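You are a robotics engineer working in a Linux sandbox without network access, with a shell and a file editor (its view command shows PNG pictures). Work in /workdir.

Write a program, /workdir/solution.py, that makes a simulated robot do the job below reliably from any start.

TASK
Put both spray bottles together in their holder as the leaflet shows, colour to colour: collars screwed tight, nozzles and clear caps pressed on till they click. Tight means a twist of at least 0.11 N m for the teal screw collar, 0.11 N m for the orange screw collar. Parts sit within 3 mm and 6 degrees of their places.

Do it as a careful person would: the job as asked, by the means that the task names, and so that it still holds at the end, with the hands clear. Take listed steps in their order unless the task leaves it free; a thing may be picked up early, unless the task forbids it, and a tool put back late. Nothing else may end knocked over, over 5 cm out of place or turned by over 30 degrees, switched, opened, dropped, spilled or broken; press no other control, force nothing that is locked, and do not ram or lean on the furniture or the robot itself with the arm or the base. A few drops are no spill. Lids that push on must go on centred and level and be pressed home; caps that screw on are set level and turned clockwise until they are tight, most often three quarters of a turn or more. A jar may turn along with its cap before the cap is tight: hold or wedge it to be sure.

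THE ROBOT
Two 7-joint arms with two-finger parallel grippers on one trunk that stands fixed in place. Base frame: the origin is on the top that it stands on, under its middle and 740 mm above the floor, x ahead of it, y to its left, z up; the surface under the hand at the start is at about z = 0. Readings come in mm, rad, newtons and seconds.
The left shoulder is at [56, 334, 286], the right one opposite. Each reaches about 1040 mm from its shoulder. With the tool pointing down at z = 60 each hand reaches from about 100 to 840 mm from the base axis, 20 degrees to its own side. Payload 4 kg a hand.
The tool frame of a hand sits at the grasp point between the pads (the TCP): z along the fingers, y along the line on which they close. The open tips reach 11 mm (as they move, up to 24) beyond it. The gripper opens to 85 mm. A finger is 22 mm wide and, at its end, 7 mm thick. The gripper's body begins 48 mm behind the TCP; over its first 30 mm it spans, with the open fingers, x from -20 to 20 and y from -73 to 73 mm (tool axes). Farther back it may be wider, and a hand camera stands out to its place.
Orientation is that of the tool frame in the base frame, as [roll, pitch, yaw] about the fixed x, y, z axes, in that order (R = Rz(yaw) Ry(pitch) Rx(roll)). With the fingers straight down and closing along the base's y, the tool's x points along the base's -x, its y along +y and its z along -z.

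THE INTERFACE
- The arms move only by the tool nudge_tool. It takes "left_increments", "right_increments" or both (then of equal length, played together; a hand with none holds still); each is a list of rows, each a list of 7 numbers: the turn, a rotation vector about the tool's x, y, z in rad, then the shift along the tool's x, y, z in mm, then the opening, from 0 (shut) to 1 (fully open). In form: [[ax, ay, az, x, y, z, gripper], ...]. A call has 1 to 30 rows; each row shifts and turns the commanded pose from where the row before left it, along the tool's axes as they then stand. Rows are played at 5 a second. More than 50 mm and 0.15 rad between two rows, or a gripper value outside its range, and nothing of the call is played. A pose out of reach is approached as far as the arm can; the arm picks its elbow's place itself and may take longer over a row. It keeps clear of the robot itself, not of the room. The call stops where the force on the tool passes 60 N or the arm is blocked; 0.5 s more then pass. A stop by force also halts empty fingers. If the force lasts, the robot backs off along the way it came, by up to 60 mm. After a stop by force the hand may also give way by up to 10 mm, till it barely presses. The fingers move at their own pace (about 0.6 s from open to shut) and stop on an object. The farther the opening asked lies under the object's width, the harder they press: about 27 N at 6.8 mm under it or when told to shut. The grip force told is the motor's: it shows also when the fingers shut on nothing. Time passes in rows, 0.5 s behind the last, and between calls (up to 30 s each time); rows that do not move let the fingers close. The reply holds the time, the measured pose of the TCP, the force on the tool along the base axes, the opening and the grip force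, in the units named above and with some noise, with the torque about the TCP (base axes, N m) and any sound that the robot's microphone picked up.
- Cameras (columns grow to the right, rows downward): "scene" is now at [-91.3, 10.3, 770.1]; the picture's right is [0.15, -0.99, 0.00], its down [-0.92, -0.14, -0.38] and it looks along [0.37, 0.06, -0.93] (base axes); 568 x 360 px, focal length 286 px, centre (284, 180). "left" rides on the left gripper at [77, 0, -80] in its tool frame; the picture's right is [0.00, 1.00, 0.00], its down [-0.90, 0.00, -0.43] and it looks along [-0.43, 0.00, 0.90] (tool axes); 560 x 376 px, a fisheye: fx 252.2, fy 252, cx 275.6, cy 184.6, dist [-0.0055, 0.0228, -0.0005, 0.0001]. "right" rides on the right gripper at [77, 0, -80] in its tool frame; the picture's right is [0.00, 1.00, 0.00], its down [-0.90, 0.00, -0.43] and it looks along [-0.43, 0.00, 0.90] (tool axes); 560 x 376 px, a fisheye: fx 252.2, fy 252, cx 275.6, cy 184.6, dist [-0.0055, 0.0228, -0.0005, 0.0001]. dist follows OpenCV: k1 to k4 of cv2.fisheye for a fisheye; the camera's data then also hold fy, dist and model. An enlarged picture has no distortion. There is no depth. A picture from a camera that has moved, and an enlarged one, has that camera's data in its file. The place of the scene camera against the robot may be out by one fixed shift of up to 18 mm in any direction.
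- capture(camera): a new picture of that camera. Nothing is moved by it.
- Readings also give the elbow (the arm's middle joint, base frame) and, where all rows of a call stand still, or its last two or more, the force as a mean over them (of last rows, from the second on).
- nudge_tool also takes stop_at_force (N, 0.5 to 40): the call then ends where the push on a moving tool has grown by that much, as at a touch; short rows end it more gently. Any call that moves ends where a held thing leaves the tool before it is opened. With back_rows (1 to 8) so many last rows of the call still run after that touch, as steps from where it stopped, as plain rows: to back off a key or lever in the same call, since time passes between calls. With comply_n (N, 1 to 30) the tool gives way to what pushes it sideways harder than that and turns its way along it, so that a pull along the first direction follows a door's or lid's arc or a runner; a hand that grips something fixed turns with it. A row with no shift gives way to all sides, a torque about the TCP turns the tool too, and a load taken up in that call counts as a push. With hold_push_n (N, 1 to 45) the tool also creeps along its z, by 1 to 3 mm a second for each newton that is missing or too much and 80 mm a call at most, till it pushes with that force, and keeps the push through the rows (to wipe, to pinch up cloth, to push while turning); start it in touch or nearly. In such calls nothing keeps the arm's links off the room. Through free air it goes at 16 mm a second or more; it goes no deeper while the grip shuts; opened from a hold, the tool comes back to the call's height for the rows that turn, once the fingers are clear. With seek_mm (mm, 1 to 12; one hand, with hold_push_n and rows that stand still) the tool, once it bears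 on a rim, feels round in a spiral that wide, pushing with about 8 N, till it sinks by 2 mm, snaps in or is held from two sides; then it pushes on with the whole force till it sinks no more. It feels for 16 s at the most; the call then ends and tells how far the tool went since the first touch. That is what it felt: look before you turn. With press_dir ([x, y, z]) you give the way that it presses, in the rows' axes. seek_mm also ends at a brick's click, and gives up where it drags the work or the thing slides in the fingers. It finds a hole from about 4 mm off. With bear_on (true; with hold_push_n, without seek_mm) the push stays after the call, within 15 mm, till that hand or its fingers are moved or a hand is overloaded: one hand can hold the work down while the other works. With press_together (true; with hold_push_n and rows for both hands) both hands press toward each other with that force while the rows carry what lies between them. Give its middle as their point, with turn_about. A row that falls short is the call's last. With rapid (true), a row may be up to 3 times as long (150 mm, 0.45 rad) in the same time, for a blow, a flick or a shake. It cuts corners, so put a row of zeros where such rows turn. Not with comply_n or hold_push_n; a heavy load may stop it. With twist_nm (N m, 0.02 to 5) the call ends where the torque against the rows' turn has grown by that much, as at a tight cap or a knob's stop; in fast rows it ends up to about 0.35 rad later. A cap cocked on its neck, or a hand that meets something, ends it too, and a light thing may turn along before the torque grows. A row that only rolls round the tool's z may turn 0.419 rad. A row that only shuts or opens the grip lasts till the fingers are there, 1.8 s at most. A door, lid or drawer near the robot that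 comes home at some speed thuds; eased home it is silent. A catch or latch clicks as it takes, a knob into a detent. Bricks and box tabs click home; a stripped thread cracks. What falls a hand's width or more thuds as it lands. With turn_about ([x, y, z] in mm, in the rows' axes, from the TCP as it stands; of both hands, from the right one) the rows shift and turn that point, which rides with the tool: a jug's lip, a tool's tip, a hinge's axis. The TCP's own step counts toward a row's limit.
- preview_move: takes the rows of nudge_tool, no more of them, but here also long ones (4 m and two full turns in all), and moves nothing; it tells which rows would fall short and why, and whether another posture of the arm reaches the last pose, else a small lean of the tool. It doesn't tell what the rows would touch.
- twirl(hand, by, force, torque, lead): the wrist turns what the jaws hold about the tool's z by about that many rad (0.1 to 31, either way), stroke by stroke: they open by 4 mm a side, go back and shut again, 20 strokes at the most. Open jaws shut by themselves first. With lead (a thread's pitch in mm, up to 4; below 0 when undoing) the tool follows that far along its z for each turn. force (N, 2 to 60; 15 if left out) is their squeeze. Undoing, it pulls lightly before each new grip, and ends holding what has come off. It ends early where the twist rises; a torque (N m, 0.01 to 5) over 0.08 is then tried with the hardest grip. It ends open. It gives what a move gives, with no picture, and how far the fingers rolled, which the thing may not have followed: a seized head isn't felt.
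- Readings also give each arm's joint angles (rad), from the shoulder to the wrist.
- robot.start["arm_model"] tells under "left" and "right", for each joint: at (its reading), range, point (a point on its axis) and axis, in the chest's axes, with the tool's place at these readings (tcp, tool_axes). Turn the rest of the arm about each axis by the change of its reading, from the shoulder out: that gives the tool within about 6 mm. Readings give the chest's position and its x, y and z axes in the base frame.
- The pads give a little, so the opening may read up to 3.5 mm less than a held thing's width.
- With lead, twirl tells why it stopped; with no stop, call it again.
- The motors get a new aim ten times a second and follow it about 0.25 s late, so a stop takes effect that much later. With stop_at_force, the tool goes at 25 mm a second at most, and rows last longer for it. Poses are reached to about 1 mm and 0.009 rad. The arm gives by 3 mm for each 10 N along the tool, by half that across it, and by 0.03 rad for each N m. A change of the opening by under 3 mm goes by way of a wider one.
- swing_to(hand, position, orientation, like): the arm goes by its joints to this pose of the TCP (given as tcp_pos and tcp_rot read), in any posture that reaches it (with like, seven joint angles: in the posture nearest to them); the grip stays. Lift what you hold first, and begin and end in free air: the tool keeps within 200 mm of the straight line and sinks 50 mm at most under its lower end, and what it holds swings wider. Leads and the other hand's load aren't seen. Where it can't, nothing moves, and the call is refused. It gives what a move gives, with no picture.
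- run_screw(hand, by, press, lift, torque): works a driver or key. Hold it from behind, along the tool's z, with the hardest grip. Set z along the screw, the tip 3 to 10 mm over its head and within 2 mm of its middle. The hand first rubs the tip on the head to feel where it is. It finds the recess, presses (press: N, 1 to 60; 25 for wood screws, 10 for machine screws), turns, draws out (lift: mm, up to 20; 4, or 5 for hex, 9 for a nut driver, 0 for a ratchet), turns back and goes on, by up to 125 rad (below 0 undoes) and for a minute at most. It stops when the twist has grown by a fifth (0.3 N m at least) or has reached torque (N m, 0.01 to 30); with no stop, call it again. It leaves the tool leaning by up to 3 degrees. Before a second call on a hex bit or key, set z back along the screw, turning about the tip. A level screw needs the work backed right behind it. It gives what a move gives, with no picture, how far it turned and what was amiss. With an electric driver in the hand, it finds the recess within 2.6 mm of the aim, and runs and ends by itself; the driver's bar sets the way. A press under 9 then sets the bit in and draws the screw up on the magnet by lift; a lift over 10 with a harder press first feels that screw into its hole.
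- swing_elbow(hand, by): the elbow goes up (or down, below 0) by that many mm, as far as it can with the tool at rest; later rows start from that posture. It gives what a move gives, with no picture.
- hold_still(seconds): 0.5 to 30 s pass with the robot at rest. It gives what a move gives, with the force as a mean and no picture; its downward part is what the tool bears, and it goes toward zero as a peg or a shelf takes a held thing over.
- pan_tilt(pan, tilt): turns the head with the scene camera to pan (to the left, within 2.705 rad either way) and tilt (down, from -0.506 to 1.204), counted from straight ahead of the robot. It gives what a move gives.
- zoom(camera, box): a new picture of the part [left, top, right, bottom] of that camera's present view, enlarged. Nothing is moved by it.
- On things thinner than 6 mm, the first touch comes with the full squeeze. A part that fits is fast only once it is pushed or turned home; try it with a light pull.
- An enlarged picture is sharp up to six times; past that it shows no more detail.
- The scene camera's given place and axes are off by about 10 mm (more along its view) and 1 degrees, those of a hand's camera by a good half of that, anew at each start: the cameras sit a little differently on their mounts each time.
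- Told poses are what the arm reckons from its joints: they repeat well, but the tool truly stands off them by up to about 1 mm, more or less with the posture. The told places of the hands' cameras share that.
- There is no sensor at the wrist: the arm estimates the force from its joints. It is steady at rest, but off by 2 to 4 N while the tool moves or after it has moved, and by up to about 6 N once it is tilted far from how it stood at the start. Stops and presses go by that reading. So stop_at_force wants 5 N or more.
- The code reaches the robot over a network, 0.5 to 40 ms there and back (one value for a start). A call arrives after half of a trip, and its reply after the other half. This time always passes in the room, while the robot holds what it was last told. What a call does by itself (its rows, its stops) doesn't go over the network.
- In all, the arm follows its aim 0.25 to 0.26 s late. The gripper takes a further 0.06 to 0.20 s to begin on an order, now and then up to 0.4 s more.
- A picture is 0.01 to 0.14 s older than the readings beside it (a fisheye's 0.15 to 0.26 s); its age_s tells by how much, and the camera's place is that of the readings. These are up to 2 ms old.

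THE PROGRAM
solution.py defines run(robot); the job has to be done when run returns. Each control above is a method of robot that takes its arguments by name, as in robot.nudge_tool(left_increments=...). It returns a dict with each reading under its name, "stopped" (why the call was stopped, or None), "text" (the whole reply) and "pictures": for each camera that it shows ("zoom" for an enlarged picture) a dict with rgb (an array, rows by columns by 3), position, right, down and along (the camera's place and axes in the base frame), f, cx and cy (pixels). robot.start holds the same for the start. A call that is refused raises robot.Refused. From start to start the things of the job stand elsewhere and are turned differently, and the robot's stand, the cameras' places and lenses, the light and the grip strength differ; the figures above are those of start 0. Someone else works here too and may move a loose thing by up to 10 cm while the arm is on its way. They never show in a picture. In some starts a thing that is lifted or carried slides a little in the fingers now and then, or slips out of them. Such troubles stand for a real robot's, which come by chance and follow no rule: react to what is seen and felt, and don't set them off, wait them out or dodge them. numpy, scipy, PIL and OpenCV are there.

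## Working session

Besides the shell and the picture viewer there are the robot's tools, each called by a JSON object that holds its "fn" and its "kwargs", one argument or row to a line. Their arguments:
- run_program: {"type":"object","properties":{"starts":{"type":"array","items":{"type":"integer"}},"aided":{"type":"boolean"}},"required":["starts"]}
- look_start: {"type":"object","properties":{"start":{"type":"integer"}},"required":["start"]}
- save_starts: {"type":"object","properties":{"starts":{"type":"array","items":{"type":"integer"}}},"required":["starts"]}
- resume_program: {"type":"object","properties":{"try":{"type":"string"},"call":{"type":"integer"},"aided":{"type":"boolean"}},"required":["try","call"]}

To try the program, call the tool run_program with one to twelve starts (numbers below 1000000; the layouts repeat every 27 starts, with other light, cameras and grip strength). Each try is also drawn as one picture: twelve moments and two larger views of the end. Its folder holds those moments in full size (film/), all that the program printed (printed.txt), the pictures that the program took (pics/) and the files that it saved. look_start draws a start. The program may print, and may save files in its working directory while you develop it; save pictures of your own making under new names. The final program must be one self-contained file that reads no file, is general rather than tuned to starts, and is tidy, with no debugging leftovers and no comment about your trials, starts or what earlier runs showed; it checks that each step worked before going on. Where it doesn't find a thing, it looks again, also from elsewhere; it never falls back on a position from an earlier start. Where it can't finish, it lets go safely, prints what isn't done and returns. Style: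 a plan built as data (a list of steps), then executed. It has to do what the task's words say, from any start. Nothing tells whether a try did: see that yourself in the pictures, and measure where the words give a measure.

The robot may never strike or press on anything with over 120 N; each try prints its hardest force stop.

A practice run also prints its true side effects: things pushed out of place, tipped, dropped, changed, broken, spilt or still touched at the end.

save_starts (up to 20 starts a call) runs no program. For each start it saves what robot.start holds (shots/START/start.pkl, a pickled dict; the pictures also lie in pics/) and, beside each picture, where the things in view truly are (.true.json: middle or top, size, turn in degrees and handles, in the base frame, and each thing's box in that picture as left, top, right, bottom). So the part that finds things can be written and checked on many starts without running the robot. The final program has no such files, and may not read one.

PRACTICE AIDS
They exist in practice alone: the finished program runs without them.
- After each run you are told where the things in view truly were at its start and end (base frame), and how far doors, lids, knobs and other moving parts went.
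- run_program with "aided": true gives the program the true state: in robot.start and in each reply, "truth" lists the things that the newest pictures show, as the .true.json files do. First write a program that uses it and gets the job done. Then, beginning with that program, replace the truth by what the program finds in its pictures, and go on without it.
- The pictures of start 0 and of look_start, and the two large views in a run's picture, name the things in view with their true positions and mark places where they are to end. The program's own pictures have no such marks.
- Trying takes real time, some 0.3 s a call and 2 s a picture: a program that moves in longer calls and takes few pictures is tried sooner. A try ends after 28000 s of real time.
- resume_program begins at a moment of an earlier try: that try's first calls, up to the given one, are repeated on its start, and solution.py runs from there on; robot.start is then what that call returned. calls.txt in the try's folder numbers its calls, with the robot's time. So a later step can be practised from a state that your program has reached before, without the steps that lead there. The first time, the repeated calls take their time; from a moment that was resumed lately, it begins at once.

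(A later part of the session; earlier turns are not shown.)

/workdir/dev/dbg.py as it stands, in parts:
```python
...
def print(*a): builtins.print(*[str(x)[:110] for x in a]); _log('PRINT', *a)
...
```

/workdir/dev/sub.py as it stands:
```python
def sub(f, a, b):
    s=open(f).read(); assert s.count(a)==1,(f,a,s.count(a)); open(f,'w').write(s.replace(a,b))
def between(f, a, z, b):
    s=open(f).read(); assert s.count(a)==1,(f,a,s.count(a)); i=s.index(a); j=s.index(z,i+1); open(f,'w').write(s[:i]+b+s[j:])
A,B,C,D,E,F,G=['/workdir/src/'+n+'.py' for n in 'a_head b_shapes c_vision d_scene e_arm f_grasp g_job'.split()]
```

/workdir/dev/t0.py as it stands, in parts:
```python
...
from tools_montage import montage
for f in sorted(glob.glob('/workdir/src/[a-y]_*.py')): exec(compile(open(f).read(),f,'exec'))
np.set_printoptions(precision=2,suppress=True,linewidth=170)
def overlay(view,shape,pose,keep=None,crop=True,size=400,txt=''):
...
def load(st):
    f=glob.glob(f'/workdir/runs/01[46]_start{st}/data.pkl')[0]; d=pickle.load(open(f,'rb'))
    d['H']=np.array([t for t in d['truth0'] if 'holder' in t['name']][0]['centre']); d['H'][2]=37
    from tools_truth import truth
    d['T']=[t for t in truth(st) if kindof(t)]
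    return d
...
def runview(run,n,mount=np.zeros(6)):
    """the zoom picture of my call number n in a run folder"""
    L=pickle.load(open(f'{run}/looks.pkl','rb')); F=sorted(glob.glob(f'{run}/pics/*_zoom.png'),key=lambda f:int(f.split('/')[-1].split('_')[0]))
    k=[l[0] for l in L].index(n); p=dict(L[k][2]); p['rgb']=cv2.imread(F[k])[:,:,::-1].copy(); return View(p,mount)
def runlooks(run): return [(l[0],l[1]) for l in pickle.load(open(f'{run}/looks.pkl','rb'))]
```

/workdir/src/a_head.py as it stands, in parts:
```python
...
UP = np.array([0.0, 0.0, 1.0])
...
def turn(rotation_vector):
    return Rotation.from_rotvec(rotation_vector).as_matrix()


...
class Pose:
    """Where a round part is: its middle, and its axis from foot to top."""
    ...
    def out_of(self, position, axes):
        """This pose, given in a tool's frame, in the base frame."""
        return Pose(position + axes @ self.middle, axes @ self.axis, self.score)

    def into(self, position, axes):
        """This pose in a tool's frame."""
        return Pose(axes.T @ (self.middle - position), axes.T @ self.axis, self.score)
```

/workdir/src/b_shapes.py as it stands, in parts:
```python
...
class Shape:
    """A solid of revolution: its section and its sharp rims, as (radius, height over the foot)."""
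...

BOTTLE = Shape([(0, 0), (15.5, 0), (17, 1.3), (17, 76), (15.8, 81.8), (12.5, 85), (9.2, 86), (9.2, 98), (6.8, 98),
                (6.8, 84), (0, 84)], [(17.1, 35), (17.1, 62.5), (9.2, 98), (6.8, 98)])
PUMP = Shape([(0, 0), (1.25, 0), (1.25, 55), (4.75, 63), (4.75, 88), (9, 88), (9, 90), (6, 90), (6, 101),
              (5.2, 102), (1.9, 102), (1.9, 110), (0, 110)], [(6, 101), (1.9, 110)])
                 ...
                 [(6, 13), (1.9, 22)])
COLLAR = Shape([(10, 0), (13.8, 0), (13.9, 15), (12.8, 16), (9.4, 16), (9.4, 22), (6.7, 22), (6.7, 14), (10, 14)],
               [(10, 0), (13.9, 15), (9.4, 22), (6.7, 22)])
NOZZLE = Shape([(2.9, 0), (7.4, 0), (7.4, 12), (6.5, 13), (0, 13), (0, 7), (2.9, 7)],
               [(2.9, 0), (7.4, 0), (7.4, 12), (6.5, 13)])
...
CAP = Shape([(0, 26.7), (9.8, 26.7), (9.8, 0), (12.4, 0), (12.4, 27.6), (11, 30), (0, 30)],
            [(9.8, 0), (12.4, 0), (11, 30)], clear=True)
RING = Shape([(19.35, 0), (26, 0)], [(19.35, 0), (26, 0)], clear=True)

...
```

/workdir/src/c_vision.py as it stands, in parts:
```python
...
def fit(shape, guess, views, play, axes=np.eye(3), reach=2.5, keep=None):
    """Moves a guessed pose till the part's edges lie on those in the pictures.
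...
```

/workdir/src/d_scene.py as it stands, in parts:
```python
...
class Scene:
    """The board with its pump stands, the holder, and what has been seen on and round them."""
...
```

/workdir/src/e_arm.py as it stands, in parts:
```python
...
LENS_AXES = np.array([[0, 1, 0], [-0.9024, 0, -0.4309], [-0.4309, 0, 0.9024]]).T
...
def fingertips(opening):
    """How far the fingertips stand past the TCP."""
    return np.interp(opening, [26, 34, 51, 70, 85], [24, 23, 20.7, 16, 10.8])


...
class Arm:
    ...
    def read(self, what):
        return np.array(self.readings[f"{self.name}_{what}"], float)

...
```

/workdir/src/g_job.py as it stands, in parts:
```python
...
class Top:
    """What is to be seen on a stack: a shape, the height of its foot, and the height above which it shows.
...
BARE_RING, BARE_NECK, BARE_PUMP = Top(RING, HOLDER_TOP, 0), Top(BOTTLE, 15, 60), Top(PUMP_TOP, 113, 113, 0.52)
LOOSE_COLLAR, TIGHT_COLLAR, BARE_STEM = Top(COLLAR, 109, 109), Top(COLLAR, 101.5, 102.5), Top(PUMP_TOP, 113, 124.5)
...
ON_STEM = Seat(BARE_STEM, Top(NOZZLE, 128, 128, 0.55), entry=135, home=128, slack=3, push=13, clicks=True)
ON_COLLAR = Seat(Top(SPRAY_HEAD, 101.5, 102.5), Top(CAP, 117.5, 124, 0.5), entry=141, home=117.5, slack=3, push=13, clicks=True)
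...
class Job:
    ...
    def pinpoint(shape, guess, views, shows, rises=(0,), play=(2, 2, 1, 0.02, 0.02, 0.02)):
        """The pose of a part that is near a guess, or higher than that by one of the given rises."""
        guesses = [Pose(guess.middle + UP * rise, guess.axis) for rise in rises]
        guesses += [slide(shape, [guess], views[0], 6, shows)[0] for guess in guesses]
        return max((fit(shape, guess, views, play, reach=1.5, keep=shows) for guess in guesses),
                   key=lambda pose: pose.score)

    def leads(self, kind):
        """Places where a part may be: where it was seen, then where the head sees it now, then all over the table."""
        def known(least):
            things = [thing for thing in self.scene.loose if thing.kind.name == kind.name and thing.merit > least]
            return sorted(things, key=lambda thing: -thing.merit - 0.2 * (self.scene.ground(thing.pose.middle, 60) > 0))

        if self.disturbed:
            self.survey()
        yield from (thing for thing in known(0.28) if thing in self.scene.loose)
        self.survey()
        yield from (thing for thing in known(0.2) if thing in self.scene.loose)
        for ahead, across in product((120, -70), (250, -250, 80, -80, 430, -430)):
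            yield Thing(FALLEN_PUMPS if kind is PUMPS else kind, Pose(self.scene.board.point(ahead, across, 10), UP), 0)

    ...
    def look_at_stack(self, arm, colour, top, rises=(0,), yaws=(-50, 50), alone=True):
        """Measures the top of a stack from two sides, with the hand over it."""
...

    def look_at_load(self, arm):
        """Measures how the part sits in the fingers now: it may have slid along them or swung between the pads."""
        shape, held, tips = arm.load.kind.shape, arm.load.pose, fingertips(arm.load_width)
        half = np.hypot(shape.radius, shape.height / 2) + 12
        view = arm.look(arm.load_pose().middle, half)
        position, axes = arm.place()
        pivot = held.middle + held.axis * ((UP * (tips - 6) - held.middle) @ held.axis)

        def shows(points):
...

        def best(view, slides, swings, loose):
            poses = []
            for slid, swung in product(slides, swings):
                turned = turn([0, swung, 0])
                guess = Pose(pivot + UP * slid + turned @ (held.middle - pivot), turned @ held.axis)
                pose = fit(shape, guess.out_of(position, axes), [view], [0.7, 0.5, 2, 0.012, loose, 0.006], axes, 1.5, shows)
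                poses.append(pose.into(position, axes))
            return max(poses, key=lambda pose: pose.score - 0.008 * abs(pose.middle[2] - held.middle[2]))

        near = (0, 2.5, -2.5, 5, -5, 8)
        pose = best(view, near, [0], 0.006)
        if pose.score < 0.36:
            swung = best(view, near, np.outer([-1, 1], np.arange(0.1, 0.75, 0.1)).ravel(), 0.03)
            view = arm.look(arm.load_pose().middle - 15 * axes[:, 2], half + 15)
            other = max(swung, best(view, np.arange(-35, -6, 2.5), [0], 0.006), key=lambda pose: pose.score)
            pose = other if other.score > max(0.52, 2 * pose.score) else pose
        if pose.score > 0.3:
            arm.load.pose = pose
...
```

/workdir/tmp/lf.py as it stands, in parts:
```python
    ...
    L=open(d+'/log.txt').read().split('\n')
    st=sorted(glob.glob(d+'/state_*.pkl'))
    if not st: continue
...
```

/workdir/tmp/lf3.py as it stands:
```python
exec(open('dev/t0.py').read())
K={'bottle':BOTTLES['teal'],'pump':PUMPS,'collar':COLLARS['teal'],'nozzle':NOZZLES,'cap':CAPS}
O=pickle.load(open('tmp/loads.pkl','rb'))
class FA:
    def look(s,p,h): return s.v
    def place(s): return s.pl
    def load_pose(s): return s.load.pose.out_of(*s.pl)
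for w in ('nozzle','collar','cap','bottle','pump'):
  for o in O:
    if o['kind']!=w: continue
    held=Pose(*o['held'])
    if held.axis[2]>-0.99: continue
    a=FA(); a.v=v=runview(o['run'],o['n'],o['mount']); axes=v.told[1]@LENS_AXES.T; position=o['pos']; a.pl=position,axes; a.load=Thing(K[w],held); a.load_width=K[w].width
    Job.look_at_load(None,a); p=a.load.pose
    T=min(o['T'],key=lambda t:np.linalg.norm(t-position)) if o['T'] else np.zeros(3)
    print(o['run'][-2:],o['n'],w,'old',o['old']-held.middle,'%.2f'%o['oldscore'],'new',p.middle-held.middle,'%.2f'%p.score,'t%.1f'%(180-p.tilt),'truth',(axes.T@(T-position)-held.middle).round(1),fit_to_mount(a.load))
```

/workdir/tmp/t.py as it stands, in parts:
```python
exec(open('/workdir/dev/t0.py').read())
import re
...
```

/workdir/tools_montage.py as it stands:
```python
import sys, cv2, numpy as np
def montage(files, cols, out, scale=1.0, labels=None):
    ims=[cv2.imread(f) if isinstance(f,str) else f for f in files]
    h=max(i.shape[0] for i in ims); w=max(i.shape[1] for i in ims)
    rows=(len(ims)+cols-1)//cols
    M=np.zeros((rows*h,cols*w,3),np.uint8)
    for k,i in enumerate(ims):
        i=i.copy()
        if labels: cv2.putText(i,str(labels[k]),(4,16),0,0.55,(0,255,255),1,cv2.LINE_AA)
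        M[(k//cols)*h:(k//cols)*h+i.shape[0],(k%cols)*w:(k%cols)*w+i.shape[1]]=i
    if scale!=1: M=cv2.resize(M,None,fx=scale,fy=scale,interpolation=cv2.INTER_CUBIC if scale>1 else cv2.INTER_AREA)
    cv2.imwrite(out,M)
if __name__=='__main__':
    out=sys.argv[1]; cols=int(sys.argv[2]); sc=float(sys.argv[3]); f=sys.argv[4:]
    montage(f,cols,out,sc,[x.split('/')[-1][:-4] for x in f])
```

View /workdir/tmp/m.png

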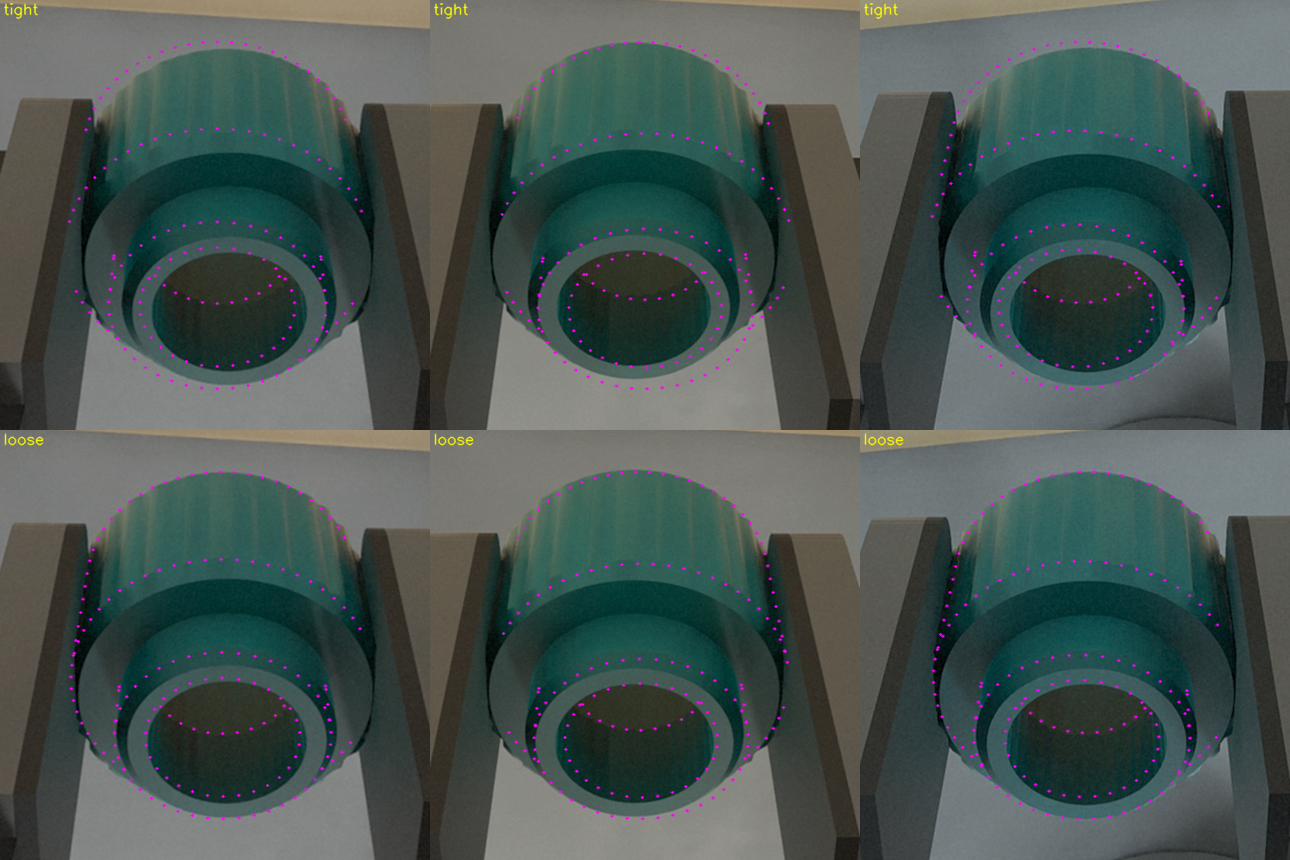

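```bash
cd /workdir && cat > tmp/cm.py <<'E'
exec(open('dev/t0.py').read())
O=pickle.load(open('tmp/loads.pkl','rb')); S=[]
W=27.8; tips=fingertips(W)
for o in O:
    held=Pose(*o['held'])
    if o['kind']!='collar' or held.axis[2]>-0.99 or o['run'][-2:]=='77' or (o['run'][-2:],o['n'])==('91',355): continue
    v=runview(o['run'],o['n'],o['mount']); axes=v.told[1]@LENS_AXES.T; position=o['pos']
    def shows(points,axes=axes,position=position):
        x,y,z=((points-position)@axes).T
        return (np.abs(y)<W/2-0.6)|(z-1.3*(11-x)>tips)
    S.append((v,axes,position,held,shows,o))
def make(d):
    R0,R,h1,r1,r2,h2,r3,r4,lip=d
    return Shape([(10,0),(R0,0),(R,h1),(r1,16),(r2,16),(r2,h2),(r3,22),(r4,22),(r4,lip),(10,lip)],[(10,0),(R,h1),(r1,16),(r2,h2),(r3,22),(r4,22)])
def ev(sh,show=False):
    sc=[]
    for v,axes,position,held,shows,o in S:
        g=Pose(held.middle+[0,0,-0.3],held.axis).out_of(position,axes)
        p=fit(sh,g,[v],[0.5,1,0.5,0.012,0.006,0.006],axes,1.0,shows); sc.append(p.score)
        if show:
            q=fit(sh,p,[v],[4,1,6,0.012,0.006,0.006],axes,1.0,shows); q=fit(sh,q,[v],[4,1,6,0.012,0.006,0.006],axes,0.7,shows)
            print(o['run'][-2:],o['n'],p.into(position,axes).middle-held.middle,'%.2f'%p.score,q.into(position,axes).middle-held.middle,'%.2f'%q.score)
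    return np.mean(sc)
print('old',ev(COLLAR))
d=np.array([13.7,13.7,15,12.7,9.3,21,8.3,6.6,14]); best=ev(make(d)); print(best)
for step in (0.4,0.2,0.2,0.1):
    for i in range(len(d)):
        for s in (step,-step):
            while True:
                e=d.copy(); e[i]+=s; sc=ev(make(e))
                if sc>best+1e-3: d,best=e,sc
                else: break
    print(d,best,flush=True)
ev(make(d),True)
ims=[overlay(v,make(d),fit(make(d),held.out_of(position,axes),[v],[0.7,1,1,0.012,0.006,0.006],axes,1.0,shows),shows,size=430) for v,axes,position,held,shows,o in S[:6]]
cv2.imwrite('tmp/m.png',np.vstack([np.hstack(ims[:3]),np.hstack(ims[3:])]))
E
time python3 tmp/cm.py
```

```text
old 0.5358600599241845
0.6537183990862635
[13.7 14.1 15.  13.1  9.3 20.6  8.7  6.6 13.6] 0.6789511149271309
[13.7 14.1 15.  13.1  9.3 20.6  8.5  6.6 13.6] 0.6823655577137524
[13.7 14.1 14.8 13.1  9.3 20.6  8.5  6.6 13.6] 0.6836995628794924
[13.7 14.1 14.8 13.   9.4 20.7  8.5  6.6 13.6] 0.690210009933121
81 316 [-0.01  0.02 -0.57] 0.80 [ 0.2   0.04 -0.81] 0.80
81 421 [-0.47  0.07 -0.78] 0.81 [-0.45  0.06 -0.84] 0.81
84 274 [-0.19  0.25 -0.39] 0.43 [-0.76  1.09 -0.38] 0.79
84 381 [ 0.23  0.05 -0.51] 0.78 [ 0.56  0.05 -0.94] 0.79
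85 249 [-0.36  0.98 -0.37] 0.77 [-0.58  1.03 -0.19] 0.78
85 355 [-0.3   0.62 -0.64] 0.67 [-0.22  0.83 -0.78] 0.79
88 278 [-0.01 -0.46 -0.45] 0.81 [ 0.07 -0.46 -0.56] 0.81
88 385 [-0.83  0.54 -0.46] 0.80 [-1.24  0.5  -0.02] 0.80
89 299 [-0.15  0.15 -0.67] 0.80 [ 0.1   0.13 -0.94] 0.81
89 405 [-0.86  0.08 -0.65] 0.80 [-1.09  0.08 -0.4 ] 0.80
90 248 [-0.21  0.   -0.4 ] 0.79 [-0.28 -0.01 -0.32] 0.79
90 356 [-0.15 -0.19 -0.33] 0.79 [-0.25 -0.21 -0.21] 0.79
91 249 [ 0.13 -1.02 -0.06] 0.78 [ 0.01 -1.09  0.05] 0.79
92 308 [-0.36  0.07 -0.89] 0.79 [-0.05  0.02 -1.31] 0.80
92 413 [ 0.33  0.03 -0.16] 0.42 [ 0.92  0.07 -0.82] 0.41
94 308 [-0.22  0.19 -0.37] 0.43 [-0.5   0.94 -0.87] 0.77
94 431 [-0.25 -0.54 -0.56] 0.78 [-0.2  -0.54 -0.64] 0.78
98 363 [-0.01  0.3  -0.37] 0.41 [ 0.89  1.37 -0.45] 0.79
98 475 [-0.29  0.42 -0.55] 0.46 [-0.78  0.54 -0.08] 0.46
real	0m36.256s
user	0m35.874s
sys	0m0.205s
```

View /workdir/tmp/m.png

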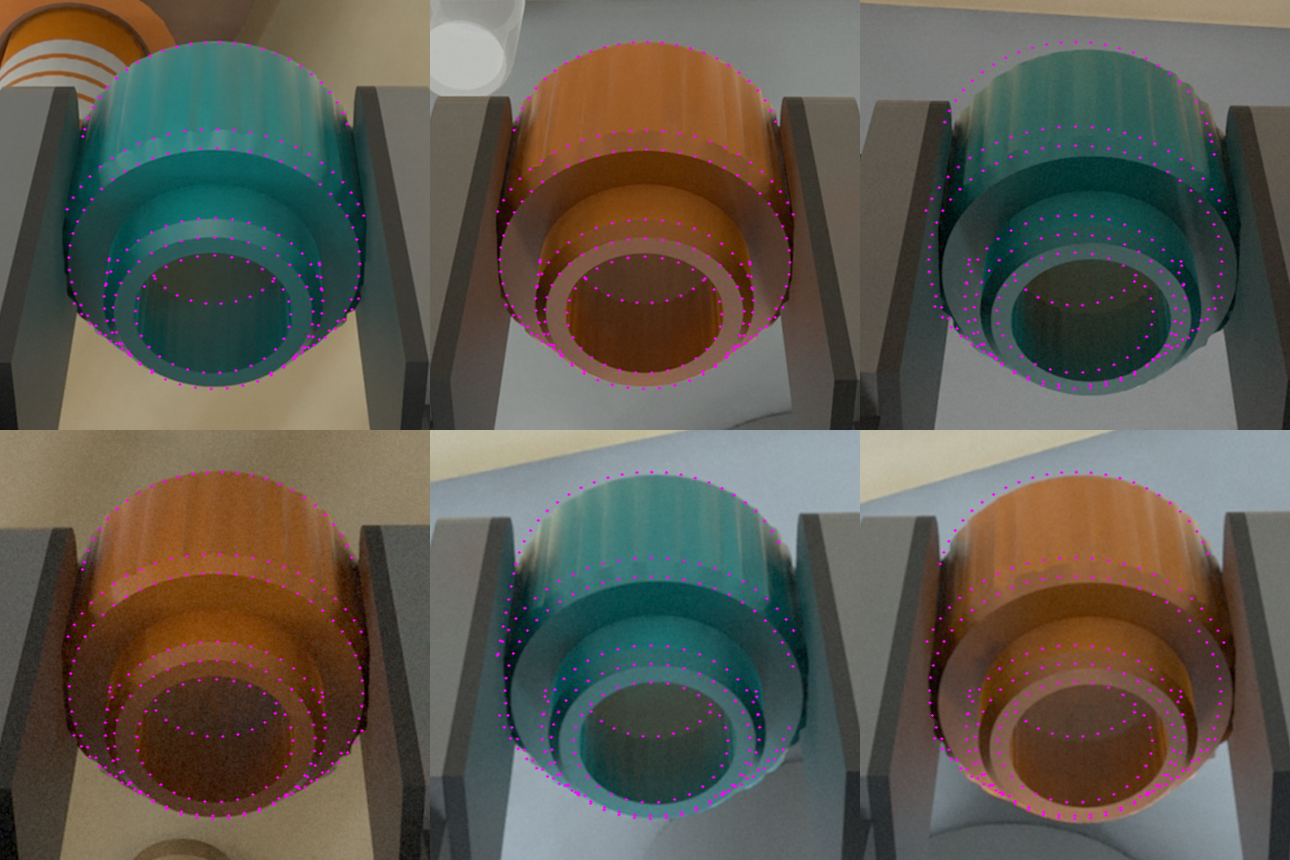

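```bash
cd /workdir && ls dev; cat dev/stk.py dev/scr.py; sed -n 140,152p src/c_vision.py
```

```text
cal1.py
cal2.py
dbg.py
e1.py
e10.py
e11.py
e12.py
e13.py
e14.py
e2.py
e3.py
e4.py
e5.py
e6.py
e7.py
e8.py
e9.py
inhand.py
kin0.py
lib0.py
mkres.py
pics.py
scr.py
stk.py
sub.py
t0.py
t1.py
t10.py
t11.py
t12.py
t13.py
t14.py
t15.py
t16.py
t17.py
t2.py
t3.py
t4.py
t5.py
t6.py
t7.py
t8.py
t9.py
wall.py
import sys,re,glob,collections
D=collections.defaultdict(list)
for run in sys.argv[1:]:
  for d in sorted(glob.glob('/workdir/runs/'+run+'*')):
    try: L=open(d+'/log.txt').read().split('\n')
    except: continue
    retry=False; step=''
    for l in L:
        if '=== STEP' in l: step=re.sub(r'teal|orange|real \d+','',l.split('STEP')[1]); retry=False
        if 'PRINT' in l: retry=True
        if 'inspect' in l: retry=False
        m=re.search(r'look_at_stack +\w+ (\w+) (Top[\d.]+) Pose\(\[ *([-\d.]+) +([-\d.]+) +([-\d.]+) *\] t([\d.]+) h\S+ s([\d.]+)',l)
        if m: D[(step,m.group(2),retry)].append(float(m.group(7)))
for k,v in sorted(D.items()):
    v.sort(); print(k,len(v),v[:4],'...',v[-4:])
import sys,re,glob
for run in sys.argv[1:]:
  for d in sorted(glob.glob('/workdir/runs/'+run+'*')):
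    try: L=open(d+'/log.txt').read().split('\n')
    except: continue
    on=False;out=''
    for l in L:
        if '=== STEP' in l:
            if on: print(d.split('/')[-1],out)
            on='screw the' in l; out=l.split('screw the ')[-1][:4]+' '
        elif on:
            if 'twist_nm' in l:
                m=re.search(r'stopped in row (\d+)',l); out+=(m.group(1) if m else 'F')+' '
            if 'look_at_stack' in l:
                m=re.search(r'Pose\(\[ *([-\d.]+) +([-\d.]+) +([-\d.]+) *\] t([\d.]+)',l); out+='<%s t%s> '%(m.group(3),m.group(4))
            if 'PRINT' in l: out+='PRINT '+l.split(':')[-1]+' '
            if 'heard' in l: out+='HEARD '
def slide(shape, guesses, view, reach, keep=None):
    """Shifts each guess level, by up to reach, to where its edges match the picture best. The best come first."""
    middle = guesses[0].middle
    scale = view.scale(middle)
    step = max(1.0, shape.spacing * 0.7 * scale)
    far = int(reach * scale / step) + 1
    half = far + int((np.hypot(shape.height / 2, shape.radius) * 1.4 + gap([g.middle for g in guesses], middle).max())
                     * scale / step) + 3
    corner = view.project(middle) - half * step
    patch = cv2.warpAffine(view.tones(step * 0.7), np.c_[np.eye(2) * step, corner], (2 * half + 1,) * 2,
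                           flags=cv2.INTER_LINEAR | cv2.WARP_INVERSE_MAP, borderValue=(np.nan,) * 3)
    down, right = np.gradient(patch, axis=(0, 1))
    slopes = np.array([np.linalg.norm(right * np.cos(a) + down * np.sin(a), axis=2) for a in np.arange(8) * np.pi / 8])
```

```bash
cd /workdir && cat > tmp/cm2.py <<'E'
exec(open('dev/t0.py').read())
O=pickle.load(open('tmp/loads.pkl','rb'))
which=sys.argv[1]
def mk_collar(d):
    R0,R,h1,r1,r2,h2,r3,r4,lip=d
    return Shape([(10,0),(R0,0),(R,h1),(r1,16),(r2,16),(r2,h2),(r3,22),(r4,22),(r4,lip),(10,lip)],[(10,0),(R,h1),(r1,16),(r2,h2),(r3,22),(r4,22)])
def mk_nozzle(d):
    R0,R,h,r=d
    return Shape([(2.9,0),(R0,0),(R,h),(r,13),(0,13),(0,7),(2.9,7)],[(2.9,0),(R0,0),(R,h),(r,13)])
def mk_cap(d):
    hi,ri,R,h,r=d
    return Shape([(0,hi),(ri,hi),(ri,0),(R,0),(R,h),(r,30),(0,30)],[(ri,0),(R,0),(r,30)],clear=True)
def mk_bottle(d):
    R,h1,r2,h2,r3,h3,rn,rb,l1,l2=d
    return Shape([(0,0),(15.5,0),(R,1.3),(R,h1),(r2,h2),(r3,h3),(rn,86),(rn,98),(rb,98),(rb,84),(0,84)],[(R+.1,l1),(R+.1,l2),(rn,98),(rb,98)])
make,d,old,W={'collar':(mk_collar,[13.7,14.1,14.8,13,9.4,20.7,8.5,6.6,13.6],COLLAR,27.8),'nozzle':(mk_nozzle,[7.4,7.4,12,6.5],NOZZLE,14.8),'cap':(mk_cap,[26.7,9.8,12.4,27.6,11],CAP,24.8),'bottle':(mk_bottle,[17,76,15.8,81.8,12.5,85,9.2,6.8,35,62.5],BOTTLE,34)}[which]
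d=np.array(d,float); tips=fingertips(W); S=[]
for o in O:
    held=Pose(*o['held'])
    if o['kind']!=which or held.axis[2]>-0.99 or o['run'][-2:]=='77' or abs(o['old'][2]-held.middle[2])>3 or (o['run'][-2:],o['n'])==('94',586): continue
    v=runview(o['run'],o['n'],o['mount']); axes=v.told[1]@LENS_AXES.T; position=o['pos']
    def shows(points,axes=axes,position=position):
        x,y,z=((points-position)@axes).T
        return (np.abs(y)<W/2-0.6)|(z-1.3*(11-x)>tips)
    sh=make(d)
    g=max((fit(sh,Pose(held.middle+[x,y,-0.4],held.axis).out_of(position,axes),[v],[1,1,0.1,0.012,0.006,0.006],axes,1.0,shows) for x in (-1,0,1) for y in (-1,0,1)),key=lambda p:p.score)
    S.append((v,axes,position,held,shows,o,g))
def ev(sh,show=False):
    sc=[];E=[]
    for v,axes,position,held,shows,o,g in S:
        p=fit(sh,g,[v],[1,1,0.1,0.012,0.006,0.006],axes,0.8,shows); sc.append(p.score)
        if show:
            q=fit(sh,p,[v],[4,1,6,0.012,0.006,0.006],axes,0.8,shows); q=fit(sh,q,[v],[4,1,6,0.012,0.006,0.006],axes,0.7,shows)
            E.append(np.r_[p.into(position,axes).middle-held.middle,q.into(position,axes).middle-held.middle])
    if show: print('mean',np.mean(E,0),'sd',np.std(E,0),'scores',np.sort(sc))
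    return np.mean(sc)
print('old',ev(old,True)); best=ev(make(d))
for step in (0.4,0.2,0.1,0.1):
    for i in range(len(d)):
        for s in (step,-step):
            while True:
                e=d.copy(); e[i]+=s; sc=ev(make(e))
                if sc>best+1e-3: d,best=e,sc
                else: break
print(d,best,flush=True)
ev(make(d),True)
ims=[overlay(v,make(d),fit(make(d),g,[v],[1,1,.1,0.012,0.006,0.006],axes,.8,shows),shows,size=325) for v,axes,position,held,shows,o,g in S[:8:2]]
cv2.imwrite(f'tmp/m_{which}.png',np.hstack(ims))
E
(for w in collar nozzle; do echo $w; python3 tmp/cm2.py $w; done > tmp/a.txt 2>&1 &  for w in cap bottle; do echo $w; python3 tmp/cm2.py $w; done > tmp/b.txt 2>&1; wait); cat tmp/a.txt tmp/b.txt; python3 -c "
import cv2,numpy as np
cv2.imwrite('tmp/m.png',np.vstack([cv2.imread(f'tmp/m_{w}.png') for w in ('nozzle','cap','bottle')]))"
```

```text
collar
mean [-0.33  0.3  -0.4  -0.46  0.29 -0.3 ] sd [0.58 0.7  0.02 0.58 0.69 0.47] scores [0.58 0.59 0.59 0.6  0.6  0.6  0.6  0.61 0.61 0.61 0.62 0.62 0.63 0.63 0.63 0.63 0.63 0.65 0.65]
old 0.6165506963498402
[13.7 14.1 14.9 13.   9.4 20.9  8.5  6.8 13.6] 0.7945502401526076
mean [-0.4   0.31 -0.4  -0.5   0.29 -0.27] sd [0.59 0.7  0.03 0.54 0.67 0.4 ] scores [0.77 0.77 0.78 0.78 0.78 0.78 0.78 0.79 0.79 0.8  0.8  0.8  0.8  0.8  0.81 0.81 0.81 0.82 0.82]
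nozzle
mean [-0.49  0.19 -0.39 -0.85  0.2   0.1 ] sd [0.73 0.71 0.01 0.38 0.69 0.69] scores [0.73 0.75 0.75 0.78 0.79 0.79 0.8  0.81 0.81 0.81 0.82 0.82 0.82 0.82 0.82 0.83 0.83 0.84 0.84 0.85]
old 0.8055907205001915
[ 7.4  7.4 11.8  6.5] 0.8084963752194863
mean [-0.55  0.19 -0.39 -0.65  0.2  -0.23] sd [0.73 0.7  0.01 0.38 0.7  0.68] scores [0.74 0.76 0.77 0.79 0.79 0.8  0.8  0.81 0.81 0.81 0.81 0.82 0.82 0.83 0.83 0.83 0.83 0.84 0.84 0.84]
cap
mean [-0.16  0.26 -0.43  0.07  0.26 -0.74] sd [0.64 0.65 0.02 0.63 0.64 0.32] scores [0.52 0.55 0.57 0.58 0.59 0.61 0.62 0.62 0.62 0.66 0.67 0.69 0.69 0.7  0.7  0.71 0.72 0.72 0.72 0.73]
old 0.6492813957720751
[27.1  9.8 12.4 28.2 11. ] 0.6629195389372817
mean [-0.11  0.26 -0.41 -0.1   0.26 -0.42] sd [0.65 0.65 0.03 0.63 0.64 0.31] scores [0.54 0.57 0.59 0.6  0.61 0.62 0.63 0.63 0.64 0.68 0.69 0.7  0.7  0.71 0.72 0.73 0.73 0.73 0.73 0.73]
bottle
mean [-0.12 -0.04 -0.38 -0.6  -0.05  0.38] sd [0.61 0.53 0.01 0.68 0.52 0.45] scores [0.55 0.56 0.59 0.6  0.63 0.63 0.65 0.67 0.67 0.68 0.68 0.68 0.69 0.69 0.7  0.7  0.71 0.71 0.72 0.72]
old 0.6607398103899954
[16.7 75.8 15.8 81.8 12.5 85.   8.9  6.6 35.  63.7] 0.7707899040484968
mean [ 0.3  -0.05 -0.38  0.32 -0.06 -0.38] sd [0.58 0.51 0.02 0.61 0.51 0.33] scores [0.53 0.61 0.69 0.76 0.78 0.78 0.79 0.79 0.79 0.8  0.8  0.8  0.8  0.8  0.81 0.81 0.82 0.82 0.82 0.83]
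```

View /workdir/tmp/m.png

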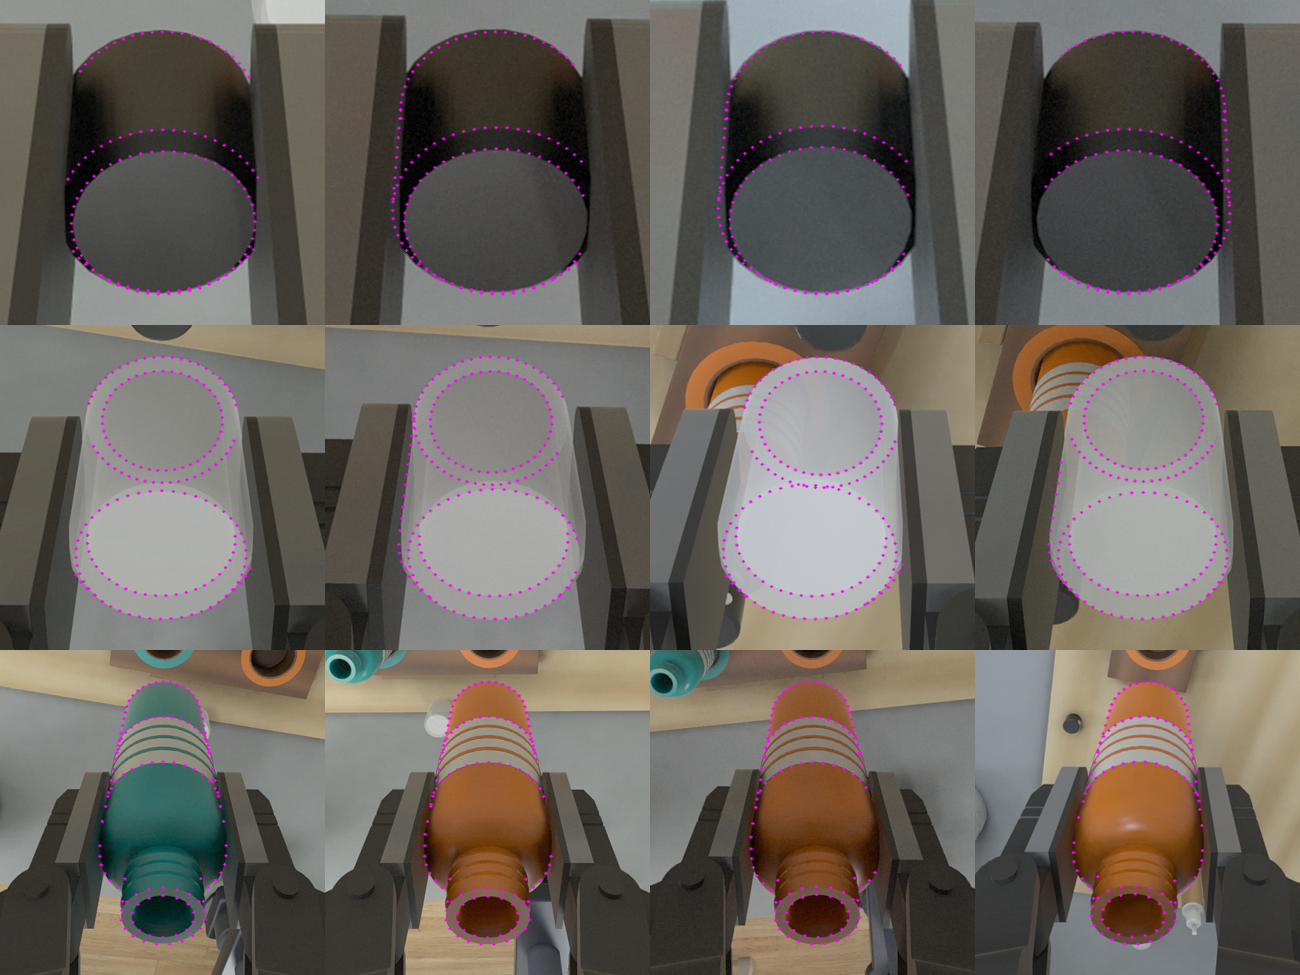

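```bash
cd /workdir && mkdir -p tmp/old && cp src/*.py tmp/old/ && cat > tmp/ed.py <<'E'
exec(open('dev/sub.py').read())
between(B,'BOTTLE = Shape(','PUMP = Shape(','''BOTTLE = Shape([(0, 0), (15.5, 0), (16.8, 1.3), (16.8, 76), (15.8, 81.8), (12.5, 85), (9, 86), (9, 98), (6.6, 98),
                (6.6, 84), (0, 84)], [(16.9, 35), (16.9, 63.5), (9, 98), (6.6, 98)])
''')
between(B,'COLLAR = Shape(','RING = Shape(','''SKIRT = [(13.7, 0), (14.1, 14.9), (13, 16), (9.4, 16), (9.4, 20.9), (8.5, 22)]
SKIRT_RIMS = [(14.1, 14.9), (13, 16), (9.4, 20.9), (8.5, 22)]
COLLAR = Shape([(10, 0), *SKIRT, (6.8, 22), (6.8, 13.6), (10, 13.6)], [(10, 0), *SKIRT_RIMS, (6.8, 22)])
NOZZLE = Shape([(2.9, 0), (7.4, 0), (7.4, 11.8), (6.5, 13), (0, 13), (0, 7), (2.9, 7)],
               [(2.9, 0), (7.4, 0), (7.4, 11.8), (6.5, 13)])
SPRAY_HEAD = Shape([(0, 0), *SKIRT, (6, 22), (6, 26.5), (7.4, 26.5), (7.4, 38.3), (6.5, 39.5), (0, 39.5)],
                   [*SKIRT_RIMS, (7.4, 38.3), (6.5, 39.5)])
CAP = Shape([(0, 27), (9.8, 27), (9.8, 0), (12.4, 0), (12.4, 28.2), (11, 30), (0, 30)],
            [(9.8, 0), (12.4, 0), (11, 30)], clear=True)
''')
sub(C,'def slide(shape,','''def polish(shape, pose, views, play, axes=np.eye(3), keep=None):
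    """Edges that lie close together can hold a fit in the wrong place: tries anew from round about it."""
    starts = [Pose(pose.middle + axes @ way * 1.2, pose.axis) for way in np.r_[np.eye(3), -np.eye(3)]]
    other = max((fit(shape, start, views, play, axes, 1.0, keep) for start in starts), key=lambda pose: pose.score)
    return other if other.score > pose.score + 0.03 else pose


def slide(shape,''')
between(G,'        guesses += [slide(shape, [guess], views[0], 6, shows)[0]','    def leads','''        guesses += [slide(shape, [guess], views[0], 6, shows)[0] for guess in guesses]
        poses = [fit(shape, guess, views, play, reach=1.5, keep=shows) for guess in guesses]
        return polish(shape, max(poses, key=lambda pose: pose.score), views, play, keep=shows)

''')
between(G,'        def best(view, slides, swings, loose):','        near = (0,','''        def best(view, slides, swings, loose):
            play, poses = [1.2, 1, 2, 0.012, loose, 0.006], []
            for slid, swung in product(slides, swings):
                turned = turn([0, swung, 0])
                guess = Pose(pivot + UP * slid + turned @ (held.middle - pivot), turned @ held.axis)
                poses.append(fit(shape, guess.out_of(position, axes), [view], play, axes, 1.5, shows))
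            pose = max(poses, key=lambda pose: pose.score - 0.008 * np.linalg.norm(pose.middle - arm.load_pose().middle))
            return polish(shape, pose, [view], play, axes, shows).into(position, axes)

''')
E
python3 tmp/ed.py && python3 tmp/lf3.py > tmp/o.txt; python3 - <<'E'
import re,numpy as np,collections
D=collections.defaultdict(list)
for l in open('/workdir/tmp/o.txt'):
    v=[np.array(x.split(),float) for x in re.findall(r'\[([^\]]*)\]',l)]; w=l.split()[2]; s=float(re.findall(r'\] ([\d.]+) t',l)[0])
    D[w].append(np.r_[v[1],s,v[1]-v[2]])
    if abs(v[1]).max()>1.6 or s<0.45 or abs(v[1][2]-v[2][2])>2: print(re.sub(' +',' ',l.strip()))
np.set_printoptions(precision=2,suppress=True)
for w,v in D.items(): print(w,np.median(v,0),np.std(v,0))
E
```

```text
84 524 nozzle old [-0.09 0.75 -2.42] 0.71 new [-0.67 1.12 -1.86] 0.80 t0.2 truth [-0.7 0. -2.4] True
94 586 nozzle old [0. 0. 0.] 0.79 new [0. 0. 0.] 0.00 t0.0 truth [ 0.6 -0.2 -27.4] True
77 386 collar old [0.04 0.09 2.34] 0.54 new [ 1.91 -0.66 -0.23] 0.77 t0.3 truth [ 1.7 0.7 -1.3] True
91 355 collar old [-0.12 -0.47 -3.19] 0.60 new [-0.57 -0.49 -2.99] 0.82 t0.1 truth [ 0.6 0.5 -3.3] True
98 475 collar old [ 0.03 0.29 -2.56] 0.39 new [-1.03 1.74 -1.04] 0.78 t0.7 truth [-0.7 0.2 -1.1] True
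98 712 cap old [0. 0. 0.] 0.63 new [-0.93 1.68 -0.49] 0.70 t0.2 truth [-1.1 0.3 -1.1] True
89 100 bottle old [-0.12 -0.25 2.64] 0.47 new [-0.16 -1.07 2.66] 0.57 t0.2 truth [0.3 0.3 0. ] True
91 74 bottle old [-0.16 0.21 -4.27] 0.67 new [-0.25 0.18 -3.94] 0.80 t0.2 truth [-0.5 -0.3 -4.3] True
89 196 pump old [ 0.03 -0.57 0.77] 0.52 new [-0.33 -0.68 1.24] 0.54 t0.1 truth [ 1.2 0.1 -0.8] True
98 210 pump old [-0.03 -0.25 1.32] 0.59 new [-0.27 -0.24 1.61] 0.59 t0.3 truth [ 1.5 -0.4 0. ] True
nozzle [-0.4   0.   -0.51  0.81 -0.06 -0.18  0.71] [0.47 0.66 0.75 0.16 0.81 0.73 5.34]
collar [-0.38  0.07 -0.29  0.8  -0.24  0.08  0.61] [0.66 0.73 0.68 0.02 0.83 0.95 0.3 ]
cap [-0.12  0.15 -0.56  0.69  0.31  0.34  0.14] [0.56 0.65 0.32 0.06 0.67 0.73 0.28]
bottle [-0.16 -0.22  0.1   0.8  -0.33 -0.16  0.27] [0.46 0.52 1.04 0.05 0.95 0.87 0.62]
pump [-0.17 -0.12  0.26  0.54 -0.28 -0.08  0.6 ] [0.2  0.36 0.5  0.04 0.97 0.42 0.48]
```

```bash
cd /workdir && grep "^77 601" tmp/o.txt; cat > dev/t18.py <<'E'
# re-measures the stacks of saved runs: t18.py SRCDIR RUNPREFIX...
import sys,glob,pickle,re,collections
src=sys.argv[1]
exec(open('/workdir/dev/t0.py').read().replace('/workdir/src/',src+'/'))
num=lambda s: np.array(s.replace(',',' ').split(),float)
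TOPS={'Top37.0':BARE_RING,'Top64.0':BARE_NECK,'Top124.0':BARE_PUMP,'Top120.0':LOOSE_COLLAR,'Top112.5':TIGHT_COLLAR,'Top134.5':ON_STEM.result,'Top121.2':ON_COLLAR.onto,'Top132.5':ON_COLLAR.result}
R=[]
for d in sorted(sum((glob.glob('/workdir/runs/'+p+'*') for p in sys.argv[2:]),[])):
    st=sorted(glob.glob(d+'/state_*.pkl'))
    if not st: continue
    S=pickle.load(open(st[-1],'rb')); mounts=S[2]; ns=[n for n,c in runlooks(d)]
    L=open(d+'/log.txt').read().split('\n')
    for i,l in enumerate(L):
        if '=== STEP' in l: step=l.split('STEP')[1].split()
        m=re.search(r'#(\d+) look_at_stack +(\w+) (\w+) (Top[\d.]+) Pose\(\[([^\]]*)\] t([\d.]+) h\S+ s([\d.]+)',l)
        if not m: continue
        n=int(m.group(1)); top=TOPS[m.group(4)]
        if top is BARE_RING: continue
        lining='look_at_load' in L[i+1]
        if top is BARE_PUMP and 'nozzle' in step: top=BARE_STEM
        k=ns.index(n); views=[runview(d,q,mounts[m.group(2)=='right']) for q in ns[k-1:k+1]]
        class FA:
            load=None; vs=list(views)
            def outward(s,p): return 0
            def move(s,**k): pass
            def lifted(s,*a): return 0
            def look(s,*a): return s.vs.pop(0)
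        j=Job.__new__(Job); j.scene=Scene(S[3]); j.travel=lambda *a:0
        rises=(0,) if lining or step[0]=='centre' else (0,-3.5,-7) if top is LOOSE_COLLAR and step[0]=='screw' else (0,3,7)
        p=j.look_at_stack(FA(),m.group(3),top,rises)
        R.append((d[-11:],n,m.group(4),len(rises),p.middle,p.tilt,p.score,num(m.group(5)),float(m.group(7))))
pickle.dump(R,open('/workdir/tmp/stack_%s.pkl'%sys.argv[2],'wb'))
E
time (python3 dev/t18.py src 045_start7 045_start8 & python3 dev/t18.py src 045_start9; wait); cat > tmp/s2.py <<'E'
import pickle,numpy as np,collections,sys
np.set_printoptions(precision=2,suppress=True,linewidth=200)
R=sum((pickle.load(open(f'/workdir/tmp/stack_{p}.pkl','rb')) for p in sys.argv[1:]),[])
D=collections.defaultdict(list)
for r in R: D[r[2],r[3]].append(r)
for k,v in sorted(D.items()):
    good=[r for r in v if r[8]>0.4]; a=np.array([np.r_[r[4][2]-float(k[0][3:]),r[7][2]-float(k[0][3:]),r[5],r[6],r[8],np.linalg.norm((r[4]-r[7])[:2])] for r in good])
    print(k,len(good),'med',np.median(a,0),'min',a.min(0),'max',a.max(0))
    print('     absent',[(round(r[6],2),r[8]) for r in v if r[8]<=0.4])
E
python3 tmp/s2.py 045_start7 045_start9
```

```text
77 601 nozzle old [ 0.14 -0.48  3.09] 0.74 new [ 1.27 -0.74  1.29] 0.81 t0.1 truth [ 1.2  0.2 -0.3] True
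('Top112.5', 3) 22 med [-0.26 -0.42  0.4   0.68  0.62  0.11] min [-0.76 -1.07  0.15  0.65  0.53  0.04] max [0.05 0.48 0.89 0.76 0.68 0.48]
     absent []
('Top120.0', 3) 47 med [-0.01 -0.29  0.27  0.73  0.69  0.09] min [-0.69 -1.32  0.05  0.59  0.6   0.02] max [ 3.66  4.36 22.19  0.8   0.74  0.86]
     absent [(np.float64(0.24), 0.22), (np.float64(0.23), 0.24)]
('Top121.2', 1) 22 med [-0.14 -0.31  0.68  0.73  0.7   0.2 ] min [-0.89 -0.94  0.16  0.67  0.65  0.04] max [0.78 0.73 1.68 0.78 0.75 0.61]
     absent []
('Top124.0', 1) 69 med [-0.39 -0.39  0.07  0.77  0.77  0.  ] min [-0.91 -0.91  0.01  0.7   0.7   0.  ] max [0.58 0.58 0.25 0.84 0.84 0.01]
     absent []
('Top124.0', 3) 24 med [-0.38 -0.38  0.18  0.78  0.78  0.  ] min [-0.85 -0.85  0.    0.41  0.41  0.  ] max [0.41 0.41 0.75 0.84 0.84 0.01]
     absent [(np.float64(0.37), 0.37), (np.float64(0.34), 0.34)]
('Top132.5', 3) 22 med [-0.04  0.22  0.22  0.8   0.8   0.08] min [-0.3  -0.16  0.03  0.73  0.74  0.02] max [0.53 0.74 0.93 0.84 0.85 0.21]
     absent [(np.float64(0.23), 0.22), (np.float64(0.25), 0.25), (np.float64(0.17), 0.17), (np.float64(0.2), 0.21), (np.float64(0.18), 0.19), (np.float64(0.2), 0.21)]
('Top134.5', 3) 22 med [-0.04 -0.19  0.96  0.86  0.85  0.01] min [-0.61 -0.76  0.1   0.67  0.68  0.  ] max [0.39 0.3  2.06 0.88 0.87 0.06]
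     absent [(np.float64(0.35), 0.35), (np.float64(0.35), 0.36), (np.float64(0.33), 0.33), (np.float64(0.36), 0.36), (np.float64(0.34), 0.34), (np.float64(0.36), 0.36), (np.float64(0.36), 0.36), (np.float64(0.37), 0.37), (np.float64(0.35), 0.34), (np.float64(0.38), 0.33), (np.float64(0.32), 0.35), (np.float64(0.38), 0.35), (np.float64(0.34), 0.33), (np.float64(0.36), 0.36), (np.float64(0.32), 0.32), (np.float64(0.36), 0.35), (np.float64(0.39), 0.34), (np.float64(0.39), 0.35), (np.float64(0.34), 0.34), (np.float64(0.4), 0.36)]
('Top64.0', 1) 21 med [-0.24 -0.08  0.11  0.8   0.76  0.27] min [-1.02 -1.1   0.03  0.72  0.46  0.08] max [0.71 0.56 0.31 0.85 0.82 1.65]
     absent [(np.float64(0.68), 0.35)]
('Top64.0', 3) 23 med [-0.16 -0.15  0.23  0.78  0.73  0.48] min [-0.78 -1.15  0.03  0.58  0.46  0.05] max [1.78 3.58 0.71 0.83 0.77 1.81]
     absent []
real	1m44.954s
user	3m6.721s
sys	0m3.650s
```

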